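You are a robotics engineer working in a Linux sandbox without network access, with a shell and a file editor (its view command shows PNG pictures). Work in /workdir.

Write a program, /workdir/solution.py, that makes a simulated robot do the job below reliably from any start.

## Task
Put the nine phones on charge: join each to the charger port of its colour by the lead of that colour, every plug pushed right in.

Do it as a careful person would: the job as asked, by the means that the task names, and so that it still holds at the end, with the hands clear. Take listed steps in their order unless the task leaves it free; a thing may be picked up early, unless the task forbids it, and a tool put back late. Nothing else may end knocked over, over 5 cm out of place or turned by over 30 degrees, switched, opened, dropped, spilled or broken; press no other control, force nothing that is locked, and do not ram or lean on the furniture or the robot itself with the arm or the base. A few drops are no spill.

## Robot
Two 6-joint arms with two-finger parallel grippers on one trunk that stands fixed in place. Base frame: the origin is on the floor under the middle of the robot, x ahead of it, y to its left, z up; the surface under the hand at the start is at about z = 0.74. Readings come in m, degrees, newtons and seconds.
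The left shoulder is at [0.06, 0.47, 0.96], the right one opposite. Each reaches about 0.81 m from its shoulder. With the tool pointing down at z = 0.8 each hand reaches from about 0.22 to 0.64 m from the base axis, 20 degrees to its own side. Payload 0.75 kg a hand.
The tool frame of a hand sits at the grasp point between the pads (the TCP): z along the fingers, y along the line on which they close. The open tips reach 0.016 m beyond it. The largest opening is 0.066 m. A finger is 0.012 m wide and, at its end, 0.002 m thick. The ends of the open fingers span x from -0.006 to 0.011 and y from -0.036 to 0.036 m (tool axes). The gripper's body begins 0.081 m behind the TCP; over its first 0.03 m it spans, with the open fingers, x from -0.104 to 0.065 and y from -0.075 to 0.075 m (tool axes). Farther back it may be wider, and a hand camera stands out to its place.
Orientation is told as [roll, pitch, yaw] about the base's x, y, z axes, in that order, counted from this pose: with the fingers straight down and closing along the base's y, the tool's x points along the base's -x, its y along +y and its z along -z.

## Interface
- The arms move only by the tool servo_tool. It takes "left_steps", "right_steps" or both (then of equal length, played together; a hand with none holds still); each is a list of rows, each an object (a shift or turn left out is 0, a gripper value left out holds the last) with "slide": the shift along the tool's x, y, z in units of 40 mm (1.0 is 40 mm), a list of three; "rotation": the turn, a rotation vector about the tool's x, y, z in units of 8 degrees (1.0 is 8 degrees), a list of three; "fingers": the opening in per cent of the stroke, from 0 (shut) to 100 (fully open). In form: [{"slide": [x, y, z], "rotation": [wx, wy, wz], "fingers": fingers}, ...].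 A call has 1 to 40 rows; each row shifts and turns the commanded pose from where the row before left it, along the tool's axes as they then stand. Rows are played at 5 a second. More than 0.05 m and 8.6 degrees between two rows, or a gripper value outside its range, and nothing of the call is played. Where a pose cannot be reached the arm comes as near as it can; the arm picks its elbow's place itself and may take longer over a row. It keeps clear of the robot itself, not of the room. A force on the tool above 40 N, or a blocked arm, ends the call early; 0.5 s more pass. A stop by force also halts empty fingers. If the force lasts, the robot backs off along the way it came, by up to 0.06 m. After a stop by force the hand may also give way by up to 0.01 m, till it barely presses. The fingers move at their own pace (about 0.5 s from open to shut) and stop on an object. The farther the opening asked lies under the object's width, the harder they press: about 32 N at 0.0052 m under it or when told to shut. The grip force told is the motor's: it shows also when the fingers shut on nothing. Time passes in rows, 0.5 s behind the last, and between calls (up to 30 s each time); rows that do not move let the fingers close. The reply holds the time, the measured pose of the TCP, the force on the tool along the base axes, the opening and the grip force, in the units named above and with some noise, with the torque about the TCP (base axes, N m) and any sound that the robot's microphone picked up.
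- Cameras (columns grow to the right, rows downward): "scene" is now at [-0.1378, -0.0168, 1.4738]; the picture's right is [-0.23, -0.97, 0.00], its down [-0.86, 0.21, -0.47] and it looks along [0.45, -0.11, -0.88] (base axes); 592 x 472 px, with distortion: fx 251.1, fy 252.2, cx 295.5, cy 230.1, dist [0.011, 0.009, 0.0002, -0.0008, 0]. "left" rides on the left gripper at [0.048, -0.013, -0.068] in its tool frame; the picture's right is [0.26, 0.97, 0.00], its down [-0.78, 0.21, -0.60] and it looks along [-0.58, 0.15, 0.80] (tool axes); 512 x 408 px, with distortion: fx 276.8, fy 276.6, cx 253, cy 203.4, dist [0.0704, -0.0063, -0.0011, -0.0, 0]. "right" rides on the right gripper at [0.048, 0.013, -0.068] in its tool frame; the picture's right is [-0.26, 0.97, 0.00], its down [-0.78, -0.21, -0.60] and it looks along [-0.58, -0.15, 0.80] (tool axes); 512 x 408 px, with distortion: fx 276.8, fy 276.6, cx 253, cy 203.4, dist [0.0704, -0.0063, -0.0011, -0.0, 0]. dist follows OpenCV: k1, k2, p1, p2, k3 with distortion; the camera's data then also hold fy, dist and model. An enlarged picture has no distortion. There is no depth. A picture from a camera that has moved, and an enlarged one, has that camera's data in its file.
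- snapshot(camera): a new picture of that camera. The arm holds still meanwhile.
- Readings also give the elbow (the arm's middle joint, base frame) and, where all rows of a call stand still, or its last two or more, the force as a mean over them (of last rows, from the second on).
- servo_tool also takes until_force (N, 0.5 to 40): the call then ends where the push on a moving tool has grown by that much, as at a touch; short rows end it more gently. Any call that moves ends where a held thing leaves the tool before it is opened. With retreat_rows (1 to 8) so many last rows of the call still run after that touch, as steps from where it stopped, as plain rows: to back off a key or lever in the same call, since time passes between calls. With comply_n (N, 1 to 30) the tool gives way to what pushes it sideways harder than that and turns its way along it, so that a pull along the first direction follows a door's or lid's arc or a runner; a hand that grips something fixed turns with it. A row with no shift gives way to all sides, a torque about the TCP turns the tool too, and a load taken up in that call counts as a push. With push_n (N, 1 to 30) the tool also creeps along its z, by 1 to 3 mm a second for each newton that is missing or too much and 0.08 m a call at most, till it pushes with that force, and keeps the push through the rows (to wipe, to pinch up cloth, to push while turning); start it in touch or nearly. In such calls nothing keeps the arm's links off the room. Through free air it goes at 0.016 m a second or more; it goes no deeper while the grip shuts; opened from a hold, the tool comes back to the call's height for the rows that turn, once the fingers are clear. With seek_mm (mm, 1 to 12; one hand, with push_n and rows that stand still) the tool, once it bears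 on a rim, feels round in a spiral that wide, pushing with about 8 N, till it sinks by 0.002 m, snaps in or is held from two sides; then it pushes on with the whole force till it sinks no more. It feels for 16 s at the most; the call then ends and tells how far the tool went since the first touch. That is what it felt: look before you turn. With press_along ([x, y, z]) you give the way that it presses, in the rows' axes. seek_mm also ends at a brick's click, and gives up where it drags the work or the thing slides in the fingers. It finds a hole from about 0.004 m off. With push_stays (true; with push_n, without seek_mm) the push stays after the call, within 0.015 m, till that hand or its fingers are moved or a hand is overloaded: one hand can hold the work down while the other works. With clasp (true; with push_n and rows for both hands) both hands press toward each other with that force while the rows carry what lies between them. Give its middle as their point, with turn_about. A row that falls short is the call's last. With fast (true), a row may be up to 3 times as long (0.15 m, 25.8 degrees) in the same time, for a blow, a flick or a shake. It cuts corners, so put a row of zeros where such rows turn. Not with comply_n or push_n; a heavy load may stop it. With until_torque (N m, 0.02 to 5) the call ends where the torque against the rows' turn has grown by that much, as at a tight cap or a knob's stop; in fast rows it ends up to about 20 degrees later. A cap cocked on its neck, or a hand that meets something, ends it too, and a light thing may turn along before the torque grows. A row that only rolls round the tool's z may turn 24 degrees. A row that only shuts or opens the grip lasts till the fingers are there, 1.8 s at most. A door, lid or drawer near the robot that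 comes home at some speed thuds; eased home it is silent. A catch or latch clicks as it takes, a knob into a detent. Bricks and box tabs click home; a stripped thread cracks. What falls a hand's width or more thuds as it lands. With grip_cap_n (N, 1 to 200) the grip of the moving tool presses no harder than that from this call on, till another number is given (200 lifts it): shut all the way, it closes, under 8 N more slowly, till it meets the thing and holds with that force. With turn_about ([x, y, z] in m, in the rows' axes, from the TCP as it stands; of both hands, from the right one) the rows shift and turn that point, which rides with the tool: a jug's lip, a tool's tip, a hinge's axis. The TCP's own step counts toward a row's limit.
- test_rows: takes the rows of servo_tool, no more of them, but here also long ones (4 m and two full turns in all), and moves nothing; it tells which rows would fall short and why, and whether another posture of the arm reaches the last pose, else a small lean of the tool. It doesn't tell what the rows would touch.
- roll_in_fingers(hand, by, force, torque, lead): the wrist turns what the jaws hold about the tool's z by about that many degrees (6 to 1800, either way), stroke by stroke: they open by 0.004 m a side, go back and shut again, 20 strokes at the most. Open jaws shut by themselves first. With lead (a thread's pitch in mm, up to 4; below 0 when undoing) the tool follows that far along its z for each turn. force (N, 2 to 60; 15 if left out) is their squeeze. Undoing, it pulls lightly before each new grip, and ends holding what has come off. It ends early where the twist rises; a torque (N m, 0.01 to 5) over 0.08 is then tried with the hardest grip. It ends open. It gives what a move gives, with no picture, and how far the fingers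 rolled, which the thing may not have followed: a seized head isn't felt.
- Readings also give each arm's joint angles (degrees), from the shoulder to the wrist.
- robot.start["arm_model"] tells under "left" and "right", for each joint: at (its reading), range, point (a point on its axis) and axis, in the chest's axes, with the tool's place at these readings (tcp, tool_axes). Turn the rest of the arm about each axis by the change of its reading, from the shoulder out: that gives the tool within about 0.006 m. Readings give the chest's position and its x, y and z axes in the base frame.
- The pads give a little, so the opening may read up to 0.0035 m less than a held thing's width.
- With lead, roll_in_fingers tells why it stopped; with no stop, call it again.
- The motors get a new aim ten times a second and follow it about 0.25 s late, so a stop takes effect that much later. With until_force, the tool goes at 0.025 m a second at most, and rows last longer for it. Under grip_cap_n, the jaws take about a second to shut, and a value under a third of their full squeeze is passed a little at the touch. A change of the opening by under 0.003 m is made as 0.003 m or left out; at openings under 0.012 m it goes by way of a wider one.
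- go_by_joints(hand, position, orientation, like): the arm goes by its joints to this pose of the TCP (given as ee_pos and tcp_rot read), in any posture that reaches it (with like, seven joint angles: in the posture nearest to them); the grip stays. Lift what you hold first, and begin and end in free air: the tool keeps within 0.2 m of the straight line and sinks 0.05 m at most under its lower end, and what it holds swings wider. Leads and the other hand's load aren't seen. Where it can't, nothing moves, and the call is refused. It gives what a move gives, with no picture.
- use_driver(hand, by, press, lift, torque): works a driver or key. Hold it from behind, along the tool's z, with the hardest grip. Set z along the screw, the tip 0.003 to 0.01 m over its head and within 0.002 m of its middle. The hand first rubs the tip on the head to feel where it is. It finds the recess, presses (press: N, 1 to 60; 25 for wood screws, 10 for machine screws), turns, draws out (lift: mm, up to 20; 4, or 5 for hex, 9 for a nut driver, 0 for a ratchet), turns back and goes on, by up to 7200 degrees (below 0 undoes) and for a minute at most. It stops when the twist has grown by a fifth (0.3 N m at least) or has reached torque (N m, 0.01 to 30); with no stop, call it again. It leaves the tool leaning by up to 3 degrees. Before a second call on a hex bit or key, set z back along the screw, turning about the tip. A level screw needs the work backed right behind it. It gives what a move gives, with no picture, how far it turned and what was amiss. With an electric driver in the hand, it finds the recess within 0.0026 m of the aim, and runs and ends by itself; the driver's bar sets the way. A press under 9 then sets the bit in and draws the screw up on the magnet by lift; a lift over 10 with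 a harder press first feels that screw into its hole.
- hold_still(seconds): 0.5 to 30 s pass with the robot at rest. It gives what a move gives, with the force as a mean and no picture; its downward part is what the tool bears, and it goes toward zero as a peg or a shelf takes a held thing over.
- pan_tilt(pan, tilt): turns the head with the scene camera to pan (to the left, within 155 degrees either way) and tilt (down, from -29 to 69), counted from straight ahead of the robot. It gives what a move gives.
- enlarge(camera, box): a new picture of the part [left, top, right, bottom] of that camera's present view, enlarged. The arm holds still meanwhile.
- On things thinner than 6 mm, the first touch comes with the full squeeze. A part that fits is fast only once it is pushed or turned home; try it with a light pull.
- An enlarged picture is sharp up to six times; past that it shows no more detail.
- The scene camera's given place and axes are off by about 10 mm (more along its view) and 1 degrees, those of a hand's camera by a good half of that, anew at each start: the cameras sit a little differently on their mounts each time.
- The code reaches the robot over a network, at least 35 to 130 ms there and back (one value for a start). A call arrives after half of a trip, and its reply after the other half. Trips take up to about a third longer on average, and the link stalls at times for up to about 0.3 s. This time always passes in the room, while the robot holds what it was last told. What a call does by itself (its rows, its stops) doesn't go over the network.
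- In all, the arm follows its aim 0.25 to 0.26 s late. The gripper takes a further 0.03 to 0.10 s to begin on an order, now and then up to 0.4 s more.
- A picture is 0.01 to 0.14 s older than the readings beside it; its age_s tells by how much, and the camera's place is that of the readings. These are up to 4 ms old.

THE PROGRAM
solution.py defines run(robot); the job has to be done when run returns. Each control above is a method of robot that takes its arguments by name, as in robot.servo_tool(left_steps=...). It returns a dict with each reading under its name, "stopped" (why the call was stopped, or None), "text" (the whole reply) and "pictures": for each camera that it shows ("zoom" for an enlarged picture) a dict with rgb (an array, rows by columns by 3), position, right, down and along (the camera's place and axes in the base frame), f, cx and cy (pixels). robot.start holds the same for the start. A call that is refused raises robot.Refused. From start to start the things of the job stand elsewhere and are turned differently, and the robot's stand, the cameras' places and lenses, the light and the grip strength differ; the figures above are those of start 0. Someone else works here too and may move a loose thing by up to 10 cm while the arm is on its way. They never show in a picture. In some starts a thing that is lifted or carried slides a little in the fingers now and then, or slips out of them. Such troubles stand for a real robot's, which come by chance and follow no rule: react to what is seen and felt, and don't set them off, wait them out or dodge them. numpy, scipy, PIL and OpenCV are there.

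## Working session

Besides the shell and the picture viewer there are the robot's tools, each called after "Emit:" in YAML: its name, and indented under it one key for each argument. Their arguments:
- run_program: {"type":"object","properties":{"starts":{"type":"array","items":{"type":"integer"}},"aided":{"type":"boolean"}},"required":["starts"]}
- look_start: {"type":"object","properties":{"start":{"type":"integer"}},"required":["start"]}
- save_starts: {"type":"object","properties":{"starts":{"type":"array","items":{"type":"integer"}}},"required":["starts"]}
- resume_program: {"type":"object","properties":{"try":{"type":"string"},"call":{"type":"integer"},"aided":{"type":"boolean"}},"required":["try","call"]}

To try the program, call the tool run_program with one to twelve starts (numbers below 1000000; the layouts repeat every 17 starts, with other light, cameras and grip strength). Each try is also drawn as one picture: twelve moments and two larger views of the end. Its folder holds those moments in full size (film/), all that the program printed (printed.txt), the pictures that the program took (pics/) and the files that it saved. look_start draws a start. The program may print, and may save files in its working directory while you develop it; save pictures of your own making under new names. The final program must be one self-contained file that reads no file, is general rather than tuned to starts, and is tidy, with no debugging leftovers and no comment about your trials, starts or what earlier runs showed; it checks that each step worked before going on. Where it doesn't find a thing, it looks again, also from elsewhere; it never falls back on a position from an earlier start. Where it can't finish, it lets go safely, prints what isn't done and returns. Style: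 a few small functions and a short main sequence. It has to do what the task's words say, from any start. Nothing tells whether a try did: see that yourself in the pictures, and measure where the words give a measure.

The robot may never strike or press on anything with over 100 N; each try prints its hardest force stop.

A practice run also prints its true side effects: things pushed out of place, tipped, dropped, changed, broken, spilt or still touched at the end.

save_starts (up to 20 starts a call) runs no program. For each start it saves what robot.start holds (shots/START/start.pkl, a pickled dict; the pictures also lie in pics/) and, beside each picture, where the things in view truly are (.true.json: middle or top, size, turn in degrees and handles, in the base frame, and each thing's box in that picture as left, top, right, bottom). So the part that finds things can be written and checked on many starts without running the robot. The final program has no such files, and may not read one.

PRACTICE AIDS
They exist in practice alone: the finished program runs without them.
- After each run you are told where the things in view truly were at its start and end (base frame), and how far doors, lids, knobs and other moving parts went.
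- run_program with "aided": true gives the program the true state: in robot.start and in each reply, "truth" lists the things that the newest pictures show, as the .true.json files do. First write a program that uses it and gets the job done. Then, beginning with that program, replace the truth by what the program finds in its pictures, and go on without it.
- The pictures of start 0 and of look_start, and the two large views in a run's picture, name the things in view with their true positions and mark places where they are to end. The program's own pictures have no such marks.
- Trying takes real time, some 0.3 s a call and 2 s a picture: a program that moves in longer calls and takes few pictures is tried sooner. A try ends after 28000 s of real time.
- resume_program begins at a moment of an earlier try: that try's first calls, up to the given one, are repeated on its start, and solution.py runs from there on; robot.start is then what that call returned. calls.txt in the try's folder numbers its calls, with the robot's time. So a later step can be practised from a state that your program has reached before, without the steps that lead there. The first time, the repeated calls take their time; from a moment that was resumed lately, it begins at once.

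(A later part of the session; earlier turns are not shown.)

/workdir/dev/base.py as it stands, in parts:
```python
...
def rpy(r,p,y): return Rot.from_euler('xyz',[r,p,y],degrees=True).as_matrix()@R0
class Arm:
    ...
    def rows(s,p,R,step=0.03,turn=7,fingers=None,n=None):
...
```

View /workdir/tmp/a.png

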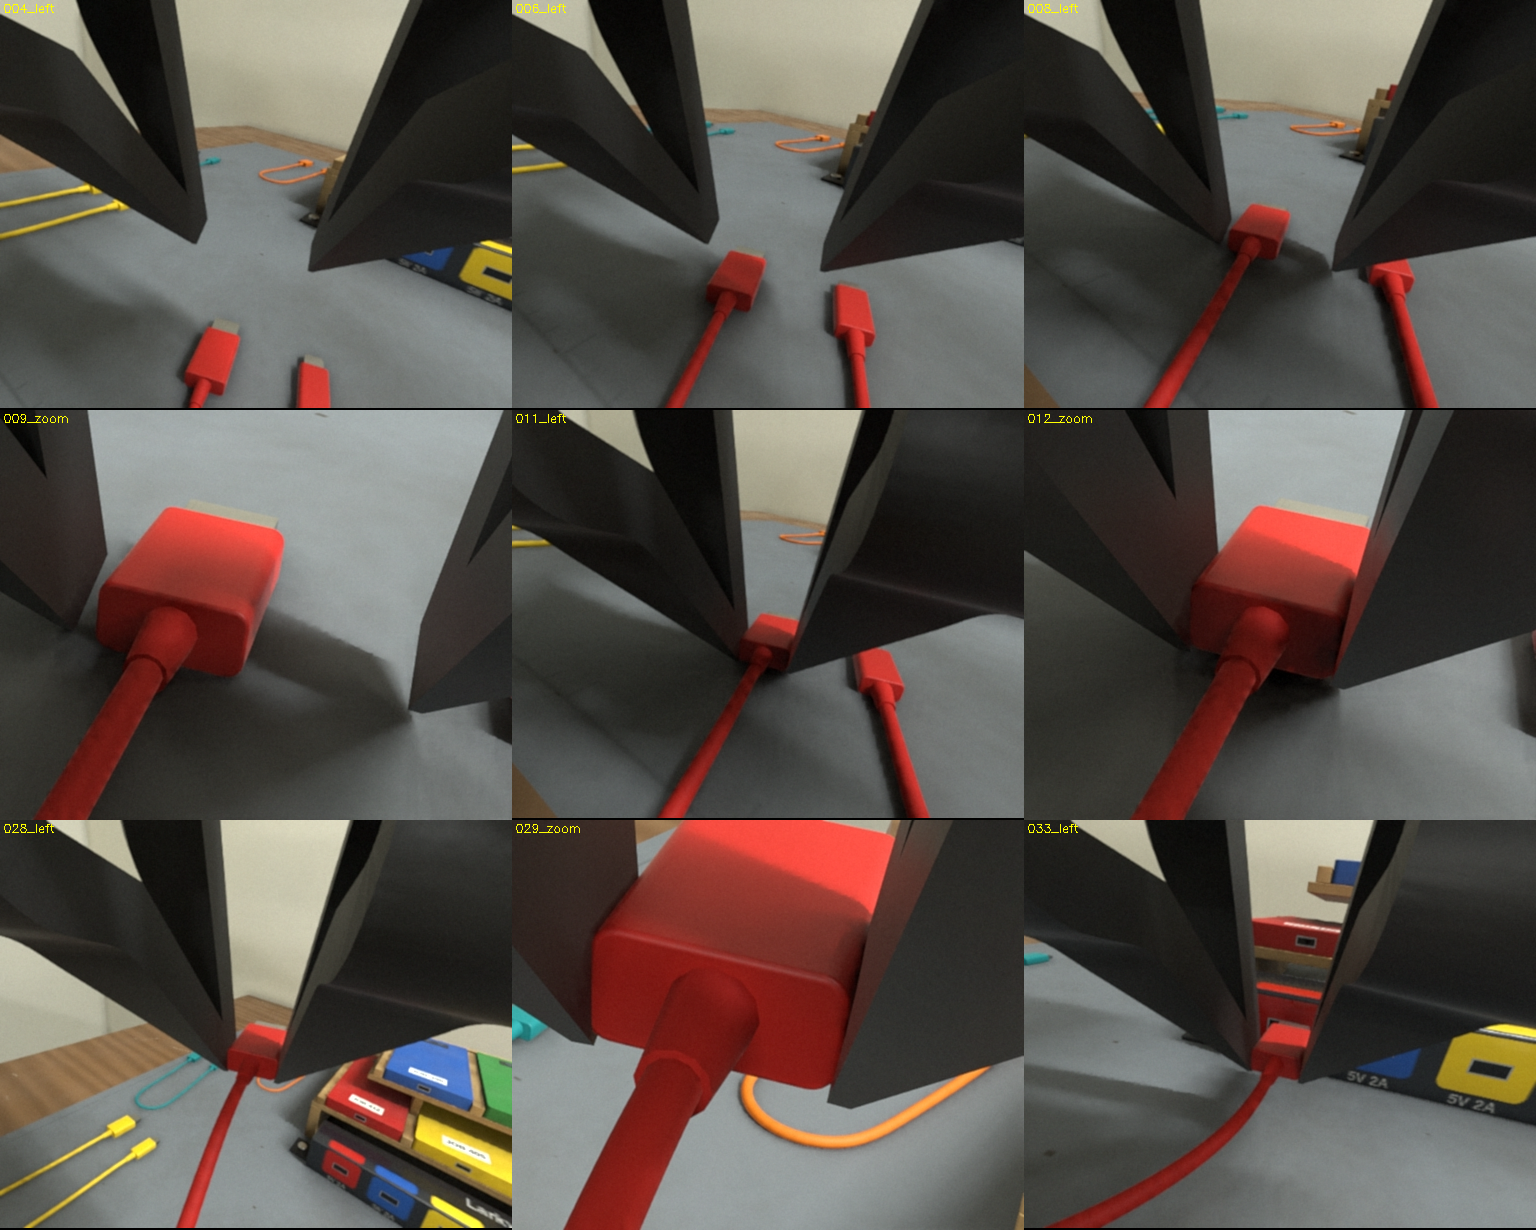

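View /workdir/tmp/b.png

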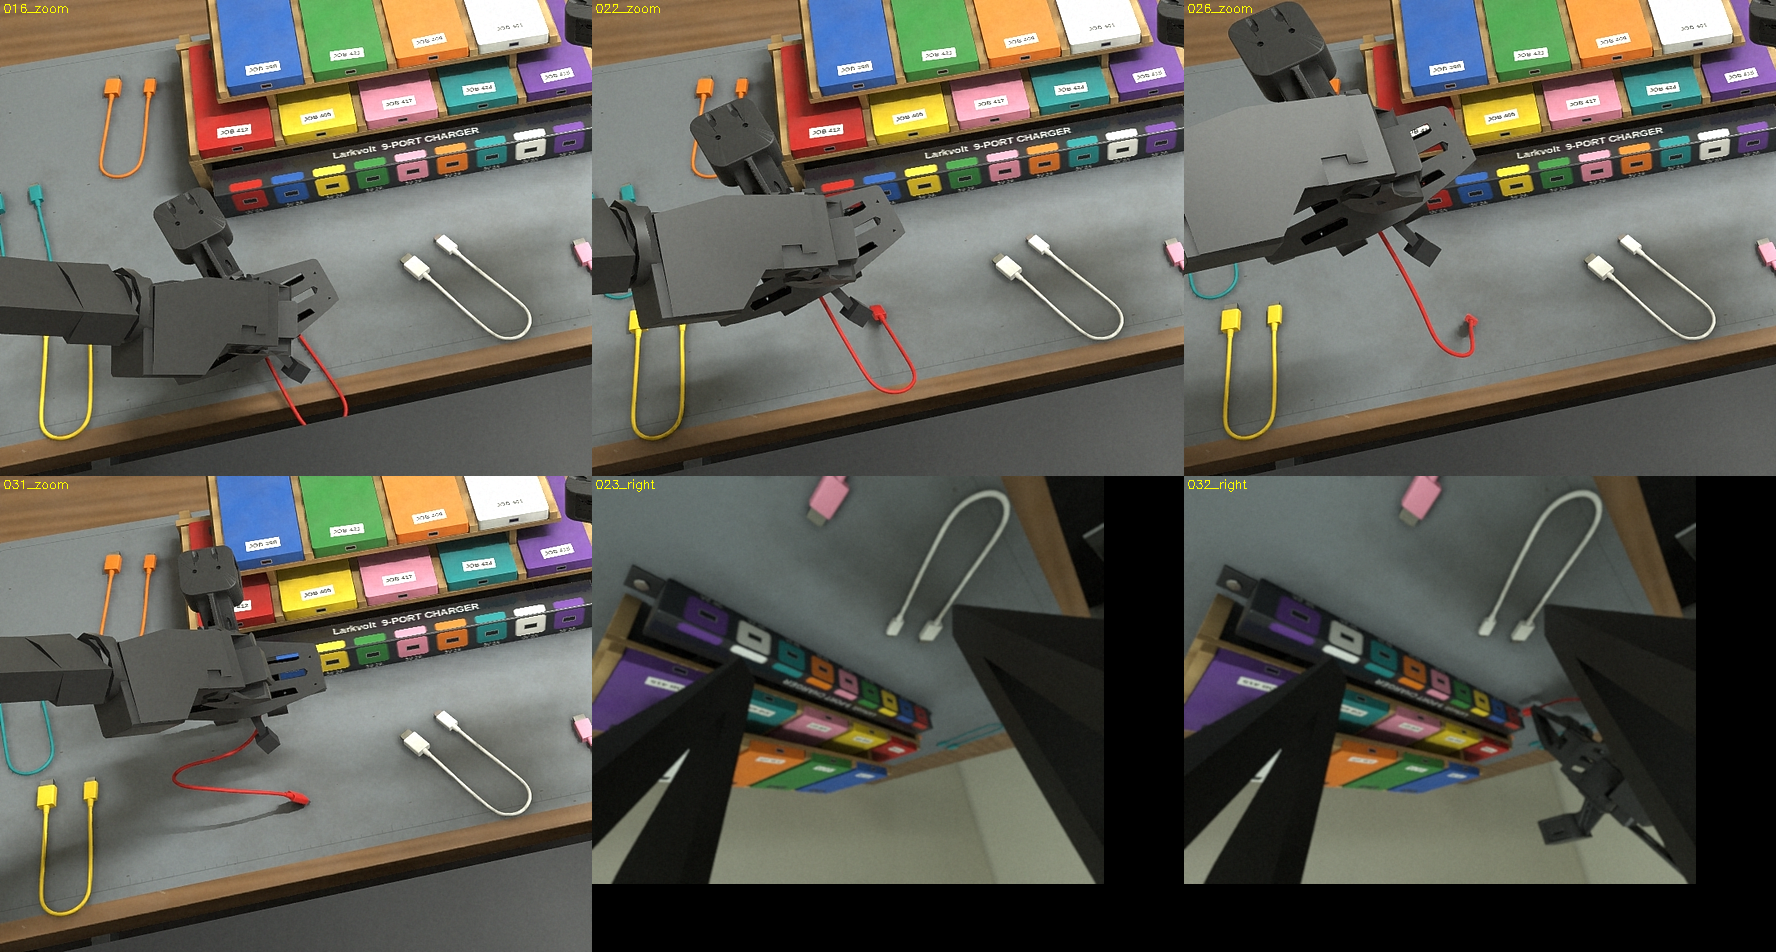

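```bash
cd /workdir; cat >> dev/base.py <<'EOF'
import cv2
def project(p,X):
    X=np.array(X,float).reshape(-1,3)-p['position']
    c=X@np.array([p['right'],p['down'],p['along']]).T
    if 'dist' in p:
        K=np.array([[p['f'],0,p['cx']],[0,p['fy'],p['cy']],[0,0,1]])
        return cv2.projectPoints(c,np.zeros(3),np.zeros(3),K,np.array(p['dist'],float))[0][:,0]
    return c[:,:2]/c[:,2:]*p['f']+[p['cx'],p['cy']]
def both(L,Rr,pl,Rl,pr,RR,n=12,fingers=None):
    r=L.robot.servo_tool(left_steps=L.rows(np.array(pl),Rl,n=n,fingers=fingers),right_steps=Rr.rows(np.array(pr),RR,n=n,fingers=fingers)); L.r=Rr.r=r; return r
EOF
cat > dev/e3.py <<'EOF'
def run(robot):
    import os
    t0=time.time(); print(t0,os.cpu_count())
    L=Arm(robot,'left'); Rr=Arm(robot,'right')
    both(L,Rr,[0.32,0.47,1.08],rpy(0,-30,0),[0.32,-0.47,1.08],rpy(0,-30,0),n=14)
    robot.pan_tilt(pan=0,tilt=50)
    p=robot.snapshot(camera='scene')['pictures']['scene']
    for y0,y1 in ((0.2,0.65),(-0.22,0.22),(-0.65,-0.2)):
        uv=project(p,[[x,y,0.74] for x in (0.2,0.8) for y in (y0,y1)])
        box=np.r_[uv.min(0),uv.max(0)].round().astype(int).tolist(); print(box)
        r=robot.enlarge(camera='scene',box=box); print(r['text'])
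    for f in (100,60,25):
        robot.servo_tool(left_steps=[{'fingers':f}]*2,right_steps=[{'fingers':f}]*2)
        for s in ('left','right'):
            r=robot.snapshot(camera=s); print(s,r[s+'_width'],r[s+'_ee_pos'],r[s+'_tcp_rot'])
    print(time.time()-t0)
EOF
cat dev/base.py dev/e3.py > solution.py
```

```text
(no output)
```

Emit:
run_program:
  starts: [0,1,2,3,4,5,6,7,8]

```text
start 0: the program crashed; ended at 6 s after 8 calls; force stops 0; side effects: none; picture: runs/005_start0/film.png
truly, at the start (base frame, m): red charging lead middle [0.26, 0.075, 0.742]; red large plug middle [0.326, 0.123, 0.744], turned -69.0 degrees; red small plug middle [0.34, 0.083, 0.743], turned -69.0 degrees; blue charging lead middle [0.573, -0.361, 0.742]; blue large plug middle [0.65, -0.334, 0.744], turned -86.0 degrees; blue small plug middle [0.651, -0.376, 0.743], turned -86.0 degrees; yellow charging lead middle [0.312, 0.298, 0.742]; yellow large plug middle [0.392, 0.316, 0.744], turned -92.0 degrees; yellow small plug middle [0.388, 0.274, 0.743], turned -92.0 degrees; green charging lead middle [0.425, -0.475, 0.742]; green large plug middle [0.497, -0.435, 0.744], turned -76.0 degrees; green small plug middle [0.505, -0.476, 0.743], turned -76.0 degrees; pink charging lead middle [0.272, -0.255, 0.742]; pink large plug middle [0.347, -0.224, 0.744], turned -82.0 degrees; pink small plug middle [0.351, -0.265, 0.743], turned -82.0 degrees; orange charging lead middle [0.614, 0.234, 0.742]
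truly, at the end (base frame, m): red charging lead middle [0.26, 0.075, 0.742]; red large plug middle [0.326, 0.123, 0.744], turned -69.0 degrees; red small plug middle [0.34, 0.083, 0.743], turned -69.0 degrees; blue charging lead middle [0.573, -0.361, 0.742]; blue large plug middle [0.65, -0.334, 0.744], turned -86.0 degrees; blue small plug middle [0.651, -0.376, 0.743], turned -86.0 degrees; yellow charging lead middle [0.312, 0.298, 0.742]; yellow large plug middle [0.392, 0.316, 0.744], turned -92.0 degrees; yellow small plug middle [0.388, 0.274, 0.743], turned -92.0 degrees; green charging lead middle [0.425, -0.475, 0.742]; green large plug middle [0.497, -0.435, 0.744], turned -76.0 degrees; green small plug middle [0.505, -0.476, 0.743], turned -76.0 degrees; pink charging lead middle [0.272, -0.255, 0.742]; pink large plug middle [0.347, -0.224, 0.744], turned -82.0 degrees; pink small plug middle [0.351, -0.265, 0.743], turned -82.0 degrees; orange charging lead middle [0.614, 0.234, 0.742]
1798069217.155797 2
[83, 181, 253, 308]
3.54 times; it has an f, cx and cy of its own
[225, 182, 366, 307]
3.83 times; it has an f, cx and cy of its own
[339, 182, 507, 308]
3.57 times; it has an f, cx and cy of its own
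Traceback (most recent call last):
  File "solution.py", line 58, in run
    r=robot.snapshot(camera=s); print(s,r[s+'_width'],r[s+'_ee_pos'],r[s+'_tcp_rot'])
                                        ~^^^^^^^^^^^^
KeyError: 'left_width'

start 1: the program crashed; ended at 6 s after 8 calls; force stops 0; side effects: none; picture: runs/005_start1/film.png
truly, at the start (base frame, m): red charging lead middle [0.256, 0.225, 0.742]; red large plug middle [0.336, 0.243, 0.744], turned -92.0 degrees; red small plug middle [0.332, 0.201, 0.743], turned -92.0 degrees; blue charging lead middle [0.425, -0.268, 0.742]; blue large plug middle [0.484, -0.236, 0.744], turned -74.0 degrees; blue small plug middle [0.493, -0.277, 0.743], turned -74.0 degrees; yellow charging lead middle [0.317, 0.405, 0.742]; yellow large plug middle [0.392, 0.438, 0.744], turned -81.0 degrees; yellow small plug middle [0.397, 0.396, 0.743], turned -81.0 degrees; green charging lead middle [0.449, -0.407, 0.742]; green large plug middle [0.523, -0.372, 0.744], turned -79.0 degrees; pink charging lead middle [0.307, -0.14, 0.742]; pink large plug middle [0.385, -0.114, 0.744], turned -86.0 degrees; pink small plug middle [0.385, -0.156, 0.743], turned -86.0 degrees; orange charging lead middle [0.603, 0.286, 0.742]; orange large plug middle [0.665, 0.335, 0.744], turned -61.0 degrees
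truly, at the end (base frame, m): red charging lead middle [0.256, 0.225, 0.742]; red large plug middle [0.336, 0.243, 0.744], turned -92.0 degrees; red small plug middle [0.332, 0.201, 0.743], turned -92.0 degrees; blue charging lead middle [0.425, -0.268, 0.742]; blue large plug middle [0.484, -0.236, 0.744], turned -74.0 degrees; blue small plug middle [0.493, -0.277, 0.743], turned -74.0 degrees; yellow charging lead middle [0.317, 0.405, 0.742]; yellow large plug middle [0.392, 0.438, 0.744], turned -81.0 degrees; yellow small plug middle [0.397, 0.396, 0.743], turned -81.0 degrees; green charging lead middle [0.449, -0.407, 0.742]; green large plug middle [0.523, -0.372, 0.744], turned -79.0 degrees; green small plug middle [0.529, -0.414, 0.743], turned -79.0 degrees; pink charging lead middle [0.307, -0.14, 0.742]; pink large plug middle [0.385, -0.114, 0.744], turned -86.0 degrees; pink small plug middle [0.385, -0.156, 0.743], turned -86.0 degrees; orange charging lead middle [0.603, 0.286, 0.742]
1798069219.455927 2
[92, 184, 254, 304]
3.72 times; it has an f, cx and cy of its own
[228, 184, 363, 303]
4.02 times; it has an f, cx and cy of its own
[337, 184, 498, 304]
3.72 times; it has an f, cx and cy of its own
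Traceback (most recent call last):
  File "solution.py", line 58, in run
    r=robot.snapshot(camera=s); print(s,r[s+'_width'],r[s+'_ee_pos'],r[s+'_tcp_rot'])
                                        ~^^^^^^^^^^^^
KeyError: 'left_width'

start 2: the program crashed; ended at 6 s after 8 calls; force stops 0; side effects: none; picture: runs/005_start2/film.png
truly, at the start (base frame, m): red charging lead middle [0.239, 0.317, 0.742]; red large plug middle [0.319, 0.299, 0.744], turned -118.0 degrees; red small plug middle [0.297, 0.263, 0.743], turned -118.0 degrees; blue charging lead middle [0.498, -0.336, 0.742]; blue large plug middle [0.567, -0.292, 0.744], turned -72.0 degrees; blue small plug middle [0.577, -0.333, 0.743], turned -72.0 degrees; yellow charging lead middle [0.308, 0.342, 0.742]; yellow large plug middle [0.384, 0.359, 0.744], turned -84.0 degrees; yellow small plug middle [0.386, 0.317, 0.743], turned -84.0 degrees; green charging lead middle [0.482, -0.458, 0.742]; green large plug middle [0.556, -0.422, 0.744], turned -79.0 degrees; pink charging lead middle [0.236, -0.226, 0.742]; pink large plug middle [0.302, -0.179, 0.744], turned -69.0 degrees; pink small plug middle [0.315, -0.219, 0.743], turned -69.0 degrees; orange charging lead middle [0.409, 0.281, 0.742]; orange large plug middle [0.486, 0.308, 0.744], turned -86.0 degrees
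truly, at the end (base frame, m): red charging lead middle [0.239, 0.317, 0.742]; red large plug middle [0.319, 0.299, 0.744], turned -118.0 degrees; red small plug middle [0.297, 0.263, 0.743], turned -118.0 degrees; blue charging lead middle [0.498, -0.336, 0.742]; blue large plug middle [0.567, -0.292, 0.744], turned -72.0 degrees; blue small plug middle [0.577, -0.333, 0.743], turned -72.0 degrees; yellow charging lead middle [0.308, 0.342, 0.742]; yellow large plug middle [0.384, 0.359, 0.744], turned -84.0 degrees; yellow small plug middle [0.386, 0.317, 0.743], turned -84.0 degrees; green charging lead middle [0.482, -0.458, 0.742]; green large plug middle [0.556, -0.422, 0.744], turned -79.0 degrees; green small plug middle [0.562, -0.464, 0.743], turned -79.0 degrees; pink charging lead middle [0.236, -0.226, 0.742]; pink large plug middle [0.302, -0.179, 0.744], turned -69.0 degrees; pink small plug middle [0.315, -0.219, 0.743], turned -69.0 degrees; orange charging lead middle [0.409, 0.281, 0.742]
1798069187.7546177 2
[107, 187, 257, 299]
4.01 times; it has an f, cx and cy of its own
[233, 188, 359, 299]
4.31 times; it has an f, cx and cy of its own
[334, 188, 484, 300]
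4.00 times; it has an f, cx and cy of its own
Traceback (most recent call last):
  File "solution.py", line 58, in run
    r=robot.snapshot(camera=s); print(s,r[s+'_width'],r[s+'_ee_pos'],r[s+'_tcp_rot'])
                                        ~^^^^^^^^^^^^
KeyError: 'left_width'

start 3: the program crashed; ended at 7 s after 8 calls; force stops 0; side effects: none; picture: runs/005_start3/film.png
truly, at the start (base frame, m): red charging lead middle [0.351, 0.195, 0.742]; red large plug middle [0.43, 0.214, 0.744], turned -92.0 degrees; red small plug middle [0.427, 0.172, 0.743], turned -92.0 degrees; blue charging lead middle [0.427, -0.264, 0.742]; blue large plug middle [0.508, -0.273, 0.744], turned -111.0 degrees; blue small plug middle [0.491, -0.311, 0.743], turned -111.0 degrees; yellow charging lead middle [0.363, 0.411, 0.742]; yellow large plug middle [0.445, 0.414, 0.744], turned -103.0 degrees; yellow small plug middle [0.433, 0.374, 0.743], turned -103.0 degrees; green charging lead middle [0.589, -0.353, 0.742]; green large plug middle [0.67, -0.367, 0.744], turned -115.0 degrees; green small plug middle [0.65, -0.405, 0.743], turned -115.0 degrees; pink charging lead middle [0.292, -0.208, 0.742]; pink large plug middle [0.345, -0.145, 0.744], turned -55.0 degrees; pink small plug middle [0.367, -0.181, 0.743], turned -55.0 degrees; orange charging lead middle [0.514, 0.304, 0.742]
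truly, at the end (base frame, m): red charging lead middle [0.351, 0.195, 0.742]; red large plug middle [0.43, 0.214, 0.744], turned -92.0 degrees; red small plug middle [0.427, 0.172, 0.743], turned -92.0 degrees; blue charging lead middle [0.427, -0.264, 0.742]; blue large plug middle [0.508, -0.273, 0.744], turned -111.0 degrees; blue small plug middle [0.491, -0.311, 0.743], turned -111.0 degrees; yellow charging lead middle [0.363, 0.411, 0.742]; yellow large plug middle [0.445, 0.414, 0.744], turned -103.0 degrees; yellow small plug middle [0.433, 0.374, 0.743], turned -103.0 degrees; green charging lead middle [0.589, -0.353, 0.742]; green large plug middle [0.67, -0.367, 0.744], turned -115.0 degrees; green small plug middle [0.65, -0.405, 0.743], turned -115.0 degrees; pink charging lead middle [0.292, -0.208, 0.742]; pink large plug middle [0.345, -0.145, 0.744], turned -55.0 degrees; pink small plug middle [0.367, -0.181, 0.743], turned -55.0 degrees; orange charging lead middle [0.514, 0.304, 0.742]
1798069219.6274683 2
[68, 179, 250, 314]
3.31 times; it has an f, cx and cy of its own
[220, 179, 372, 313]
3.57 times; it has an f, cx and cy of its own
[342, 179, 523, 314]
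3.31 times; it has an f, cx and cy of its own
Traceback (most recent call last):
  File "solution.py", line 58, in run
    r=robot.snapshot(camera=s); print(s,r[s+'_width'],r[s+'_ee_pos'],r[s+'_tcp_rot'])
                                        ~^^^^^^^^^^^^
KeyError: 'left_width'

start 4: the program crashed; ended at 6 s after 8 calls; force stops 0; side effects: none; picture: runs/005_start4/film.png
truly, at the start (base frame, m): red charging lead middle [0.245, 0.325, 0.742]; red large plug middle [0.325, 0.309, 0.744], turned -116.0 degrees; red small plug middle [0.305, 0.272, 0.743], turned -116.0 degrees; blue charging lead middle [0.412, -0.247, 0.742]; blue large plug middle [0.493, -0.258, 0.744], turned -112.0 degrees; blue small plug middle [0.475, -0.296, 0.743], turned -112.0 degrees; yellow charging lead middle [0.368, 0.459, 0.742]; yellow large plug middle [0.445, 0.485, 0.744], turned -86.0 degrees; yellow small plug middle [0.446, 0.443, 0.743], turned -86.0 degrees; green charging lead middle [0.533, -0.423, 0.742]; green large plug middle [0.589, -0.364, 0.744], turned -58.0 degrees; green small plug middle [0.609, -0.401, 0.743], turned -58.0 degrees; pink charging lead middle [0.351, -0.136, 0.742]; pink large plug middle [0.432, -0.126, 0.744], turned -98.0 degrees; pink small plug middle [0.424, -0.167, 0.743], turned -98.0 degrees; orange charging lead middle [0.668, 0.33, 0.742]
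truly, at the end (base frame, m): red charging lead middle [0.245, 0.325, 0.742]; red large plug middle [0.325, 0.309, 0.744], turned -116.0 degrees; red small plug middle [0.305, 0.272, 0.743], turned -116.0 degrees; blue charging lead middle [0.412, -0.247, 0.742]; blue large plug middle [0.493, -0.258, 0.744], turned -112.0 degrees; blue small plug middle [0.475, -0.296, 0.743], turned -112.0 degrees; yellow charging lead middle [0.368, 0.459, 0.742]; yellow large plug middle [0.445, 0.485, 0.744], turned -86.0 degrees; yellow small plug middle [0.446, 0.443, 0.743], turned -86.0 degrees; green charging lead middle [0.533, -0.423, 0.742]; green large plug middle [0.589, -0.364, 0.744], turned -58.0 degrees; green small plug middle [0.609, -0.401, 0.743], turned -58.0 degrees; pink charging lead middle [0.351, -0.136, 0.742]; pink large plug middle [0.432, -0.126, 0.744], turned -98.0 degrees; pink small plug middle [0.424, -0.167, 0.743], turned -98.0 degrees; orange charging lead middle [0.668, 0.33, 0.742]
1798069218.8853745 2
[82, 181, 252, 308]
3.54 times; it has an f, cx and cy of its own
[224, 181, 366, 307]
3.80 times; it has an f, cx and cy of its own
[338, 181, 508, 307]
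3.52 times; it has an f, cx and cy of its own
Traceback (most recent call last):
  File "solution.py", line 58, in run
    r=robot.snapshot(camera=s); print(s,r[s+'_width'],r[s+'_ee_pos'],r[s+'_tcp_rot'])
                                        ~^^^^^^^^^^^^
KeyError: 'left_width'

start 5: the program crashed; ended at 6 s after 8 calls; force stops 0; side effects: none; picture: runs/005_start5/film.png
truly, at the start (base frame, m): red charging lead middle [0.295, 0.07, 0.742]; red large plug middle [0.36, 0.121, 0.744], turned -67.0 degrees; red small plug middle [0.374, 0.081, 0.743], turned -67.0 degrees; blue charging lead middle [0.414, -0.357, 0.745]; blue large plug middle [0.489, -0.324, 0.744], turned -82.0 degrees; blue small plug middle [0.492, -0.366, 0.743], turned -82.0 degrees; yellow charging lead middle [0.306, 0.385, 0.742]; yellow large plug middle [0.385, 0.364, 0.744], turned -119.0 degrees; yellow small plug middle [0.362, 0.329, 0.743], turned -119.0 degrees; green charging lead middle [0.543, -0.387, 0.742]; green large plug middle [0.616, -0.349, 0.744], turned -77.0 degrees; green small plug middle [0.623, -0.391, 0.743], turned -77.0 degrees; pink charging lead middle [0.319, -0.285, 0.742]; pink large plug middle [0.394, -0.317, 0.744], turned -128.0 degrees; pink small plug middle [0.367, -0.349, 0.743], turned -128.0 degrees; orange charging lead middle [0.579, 0.187, 0.742]
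truly, at the end (base frame, m): red charging lead middle [0.295, 0.07, 0.742]; red large plug middle [0.36, 0.121, 0.744], turned -67.0 degrees; red small plug middle [0.374, 0.081, 0.743], turned -67.0 degrees; blue charging lead middle [0.414, -0.357, 0.745]; blue large plug middle [0.489, -0.324, 0.744], turned -82.0 degrees; blue small plug middle [0.492, -0.366, 0.743], turned -82.0 degrees; yellow charging lead middle [0.306, 0.385, 0.742]; yellow large plug middle [0.385, 0.364, 0.744], turned -119.0 degrees; yellow small plug middle [0.362, 0.329, 0.743], turned -119.0 degrees; green charging lead middle [0.543, -0.387, 0.742]; green large plug middle [0.616, -0.349, 0.744], turned -77.0 degrees; green small plug middle [0.623, -0.391, 0.743], turned -77.0 degrees; pink charging lead middle [0.319, -0.285, 0.742]; pink large plug middle [0.394, -0.317, 0.744], turned -128.0 degrees; pink small plug middle [0.367, -0.349, 0.743], turned -128.0 degrees; orange charging lead middle [0.579, 0.187, 0.742]
1798069188.2661934 2
[103, 187, 256, 301]
3.94 times; it has an f, cx and cy of its own
[231, 187, 359, 300]
4.23 times; it has an f, cx and cy of its own
[334, 186, 486, 300]
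3.94 times; it has an f, cx and cy of its own
Traceback (most recent call last):
  File "solution.py", line 58, in run
    r=robot.snapshot(camera=s); print(s,r[s+'_width'],r[s+'_ee_pos'],r[s+'_tcp_rot'])
                                        ~^^^^^^^^^^^^
KeyError: 'left_width'

start 6: the program crashed; ended at 6 s after 8 calls; force stops 0; side effects: none; picture: runs/005_start6/film.png
truly, at the start (base frame, m): red charging lead middle [0.281, 0.351, 0.742]; red large plug middle [0.362, 0.342, 0.744], turned -111.0 degrees; red small plug middle [0.345, 0.304, 0.743], turned -111.0 degrees; blue charging lead middle [0.449, -0.294, 0.742]; blue large plug middle [0.528, -0.272, 0.744], turned -89.0 degrees; blue small plug middle [0.526, -0.314, 0.743], turned -89.0 degrees; yellow charging lead middle [0.351, 0.383, 0.742]; yellow large plug middle [0.421, 0.415, 0.744], turned -70.0 degrees; yellow small plug middle [0.433, 0.374, 0.743], turned -70.0 degrees; green charging lead middle [0.625, -0.311, 0.742]; green large plug middle [0.706, -0.304, 0.744], turned -100.0 degrees; green small plug middle [0.697, -0.345, 0.743], turned -100.0 degrees; pink charging lead middle [0.234, -0.219, 0.741]; pink large plug middle [0.316, -0.214, 0.744], turned -102.0 degrees; pink small plug middle [0.305, -0.255, 0.743], turned -102.0 degrees; orange charging lead middle [0.565, 0.301, 0.742]
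truly, at the end (base frame, m): red charging lead middle [0.281, 0.351, 0.742]; red large plug middle [0.362, 0.342, 0.744], turned -111.0 degrees; red small plug middle [0.345, 0.304, 0.743], turned -111.0 degrees; blue charging lead middle [0.449, -0.294, 0.742]; blue large plug middle [0.528, -0.272, 0.744], turned -89.0 degrees; blue small plug middle [0.526, -0.314, 0.743], turned -89.0 degrees; yellow charging lead middle [0.351, 0.383, 0.742]; yellow large plug middle [0.421, 0.415, 0.744], turned -70.0 degrees; yellow small plug middle [0.433, 0.374, 0.743], turned -70.0 degrees; green charging lead middle [0.625, -0.311, 0.742]; green large plug middle [0.706, -0.304, 0.744], turned -100.0 degrees; green small plug middle [0.697, -0.345, 0.743], turned -100.0 degrees; pink charging lead middle [0.234, -0.219, 0.741]; pink large plug middle [0.316, -0.214, 0.744], turned -102.0 degrees; pink small plug middle [0.305, -0.255, 0.743], turned -102.0 degrees; orange charging lead middle [0.565, 0.301, 0.742]
1798069187.7345943 2
[76, 179, 251, 310]
3.44 times; it has an f, cx and cy of its own
[222, 180, 369, 309]
3.71 times; it has an f, cx and cy of its own
[340, 180, 515, 310]
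3.42 times; it has an f, cx and cy of its own
Traceback (most recent call last):
  File "solution.py", line 58, in run
    r=robot.snapshot(camera=s); print(s,r[s+'_width'],r[s+'_ee_pos'],r[s+'_tcp_rot'])
                                        ~^^^^^^^^^^^^
KeyError: 'left_width'

start 7: the program crashed; ended at 6 s after 8 calls; force stops 0; side effects: none; picture: runs/005_start7/film.png
truly, at the start (base frame, m): red charging lead middle [0.341, 0.243, 0.742]; red large plug middle [0.421, 0.23, 0.744], turned -114.0 degrees; red small plug middle [0.402, 0.193, 0.743], turned -114.0 degrees; blue charging lead middle [0.502, -0.295, 0.742]; blue large plug middle [0.584, -0.292, 0.744], turned -103.0 degrees; blue small plug middle [0.573, -0.332, 0.743], turned -103.0 degrees; yellow charging lead middle [0.47, 0.376, 0.742]; yellow large plug middle [0.544, 0.411, 0.744], turned -79.0 degrees; yellow small plug middle [0.549, 0.369, 0.743], turned -79.0 degrees; green charging lead middle [0.435, -0.418, 0.742]; green large plug middle [0.498, -0.367, 0.744], turned -66.0 degrees; green small plug middle [0.514, -0.406, 0.743], turned -66.0 degrees; pink charging lead middle [0.333, -0.308, 0.742]; pink large plug middle [0.4, -0.261, 0.744], turned -70.0 degrees; pink small plug middle [0.412, -0.301, 0.743], turned -70.0 degrees; orange charging lead middle [0.555, 0.317, 0.742]
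truly, at the end (base frame, m): red charging lead middle [0.341, 0.243, 0.742]; red large plug middle [0.421, 0.23, 0.744], turned -114.0 degrees; red small plug middle [0.402, 0.193, 0.743], turned -114.0 degrees; blue charging lead middle [0.502, -0.295, 0.742]; blue large plug middle [0.584, -0.292, 0.744], turned -103.0 degrees; blue small plug middle [0.573, -0.332, 0.743], turned -103.0 degrees; yellow charging lead middle [0.47, 0.376, 0.742]; yellow large plug middle [0.544, 0.411, 0.744], turned -79.0 degrees; yellow small plug middle [0.549, 0.369, 0.743], turned -79.0 degrees; green charging lead middle [0.435, -0.418, 0.742]; green large plug middle [0.498, -0.367, 0.744], turned -66.0 degrees; green small plug middle [0.514, -0.406, 0.743], turned -66.0 degrees; pink charging lead middle [0.333, -0.308, 0.742]; pink large plug middle [0.4, -0.261, 0.744], turned -70.0 degrees; pink small plug middle [0.412, -0.301, 0.743], turned -70.0 degrees; orange charging lead middle [0.555, 0.317, 0.742]
1798069243.272309 2
[40, 171, 244, 323]
2.95 times; it has an f, cx and cy of its own
[210, 172, 381, 322]
3.19 times; it has an f, cx and cy of its own
[348, 172, 551, 324]
2.95 times; it has an f, cx and cy of its own
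Traceback (most recent call last):
  File "solution.py", line 58, in run
    r=robot.snapshot(camera=s); print(s,r[s+'_width'],r[s+'_ee_pos'],r[s+'_tcp_rot'])
                                        ~^^^^^^^^^^^^
KeyError: 'left_width'

start 8: the program crashed; ended at 6 s after 8 calls; force stops 0; side effects: none; picture: runs/005_start8/film.png
truly, at the start (base frame, m): red charging lead middle [0.345, 0.186, 0.742]; red large plug middle [0.427, 0.194, 0.744], turned -99.0 degrees; red small plug middle [0.418, 0.153, 0.743], turned -99.0 degrees; blue charging lead middle [0.463, -0.43, 0.742]; blue large plug middle [0.531, -0.385, 0.744], turned -72.0 degrees; blue small plug middle [0.542, -0.426, 0.743], turned -72.0 degrees; yellow charging lead middle [0.263, 0.291, 0.742]; yellow large plug middle [0.344, 0.301, 0.744], turned -97.0 degrees; yellow small plug middle [0.336, 0.26, 0.743], turned -97.0 degrees; green charging lead middle [0.565, -0.586, 0.742]; green large plug middle [0.623, -0.529, 0.744], turned -60.0 degrees; pink charging lead middle [0.344, -0.381, 0.742]; pink large plug middle [0.405, -0.326, 0.744], turned -62.0 degrees; pink small plug middle [0.422, -0.364, 0.743], turned -62.0 degrees; orange charging lead middle [0.56, 0.164, 0.742]; orange large plug middle [0.64, 0.179, 0.744], turned -94.0 degrees
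truly, at the end (base frame, m): red charging lead middle [0.345, 0.186, 0.742]; red large plug middle [0.427, 0.194, 0.744], turned -99.0 degrees; blue charging lead middle [0.463, -0.43, 0.742]; blue large plug middle [0.531, -0.385, 0.744], turned -72.0 degrees; blue small plug middle [0.542, -0.426, 0.743], turned -72.0 degrees; yellow charging lead middle [0.263, 0.291, 0.742]; yellow large plug middle [0.344, 0.301, 0.744], turned -97.0 degrees; yellow small plug middle [0.336, 0.26, 0.743], turned -97.0 degrees; green charging lead middle [0.565, -0.586, 0.742]; green large plug middle [0.623, -0.529, 0.744], turned -60.0 degrees; green small plug middle [0.642, -0.566, 0.743], turned -60.0 degrees; pink charging lead middle [0.344, -0.381, 0.742]; pink large plug middle [0.405, -0.326, 0.744], turned -62.0 degrees; pink small plug middle [0.422, -0.364, 0.743], turned -62.0 degrees; orange charging lead middle [0.56, 0.164, 0.742]; orange large plug middle [0.64, 0.179, 0.744], turned -94.0 degrees
1798069187.7525213 2
[105, 187, 257, 300]
3.96 times; it has an f, cx and cy of its own
[232, 187, 359, 299]
4.27 times; it has an f, cx and cy of its own
[334, 187, 485, 300]
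3.97 times; it has an f, cx and cy of its own
Traceback (most recent call last):
  File "solution.py", line 58, in run
    r=robot.snapshot(camera=s); print(s,r[s+'_width'],r[s+'_ee_pos'],r[s+'_tcp_rot'])
                                        ~^^^^^^^^^^^^
KeyError: 'left_width'
```

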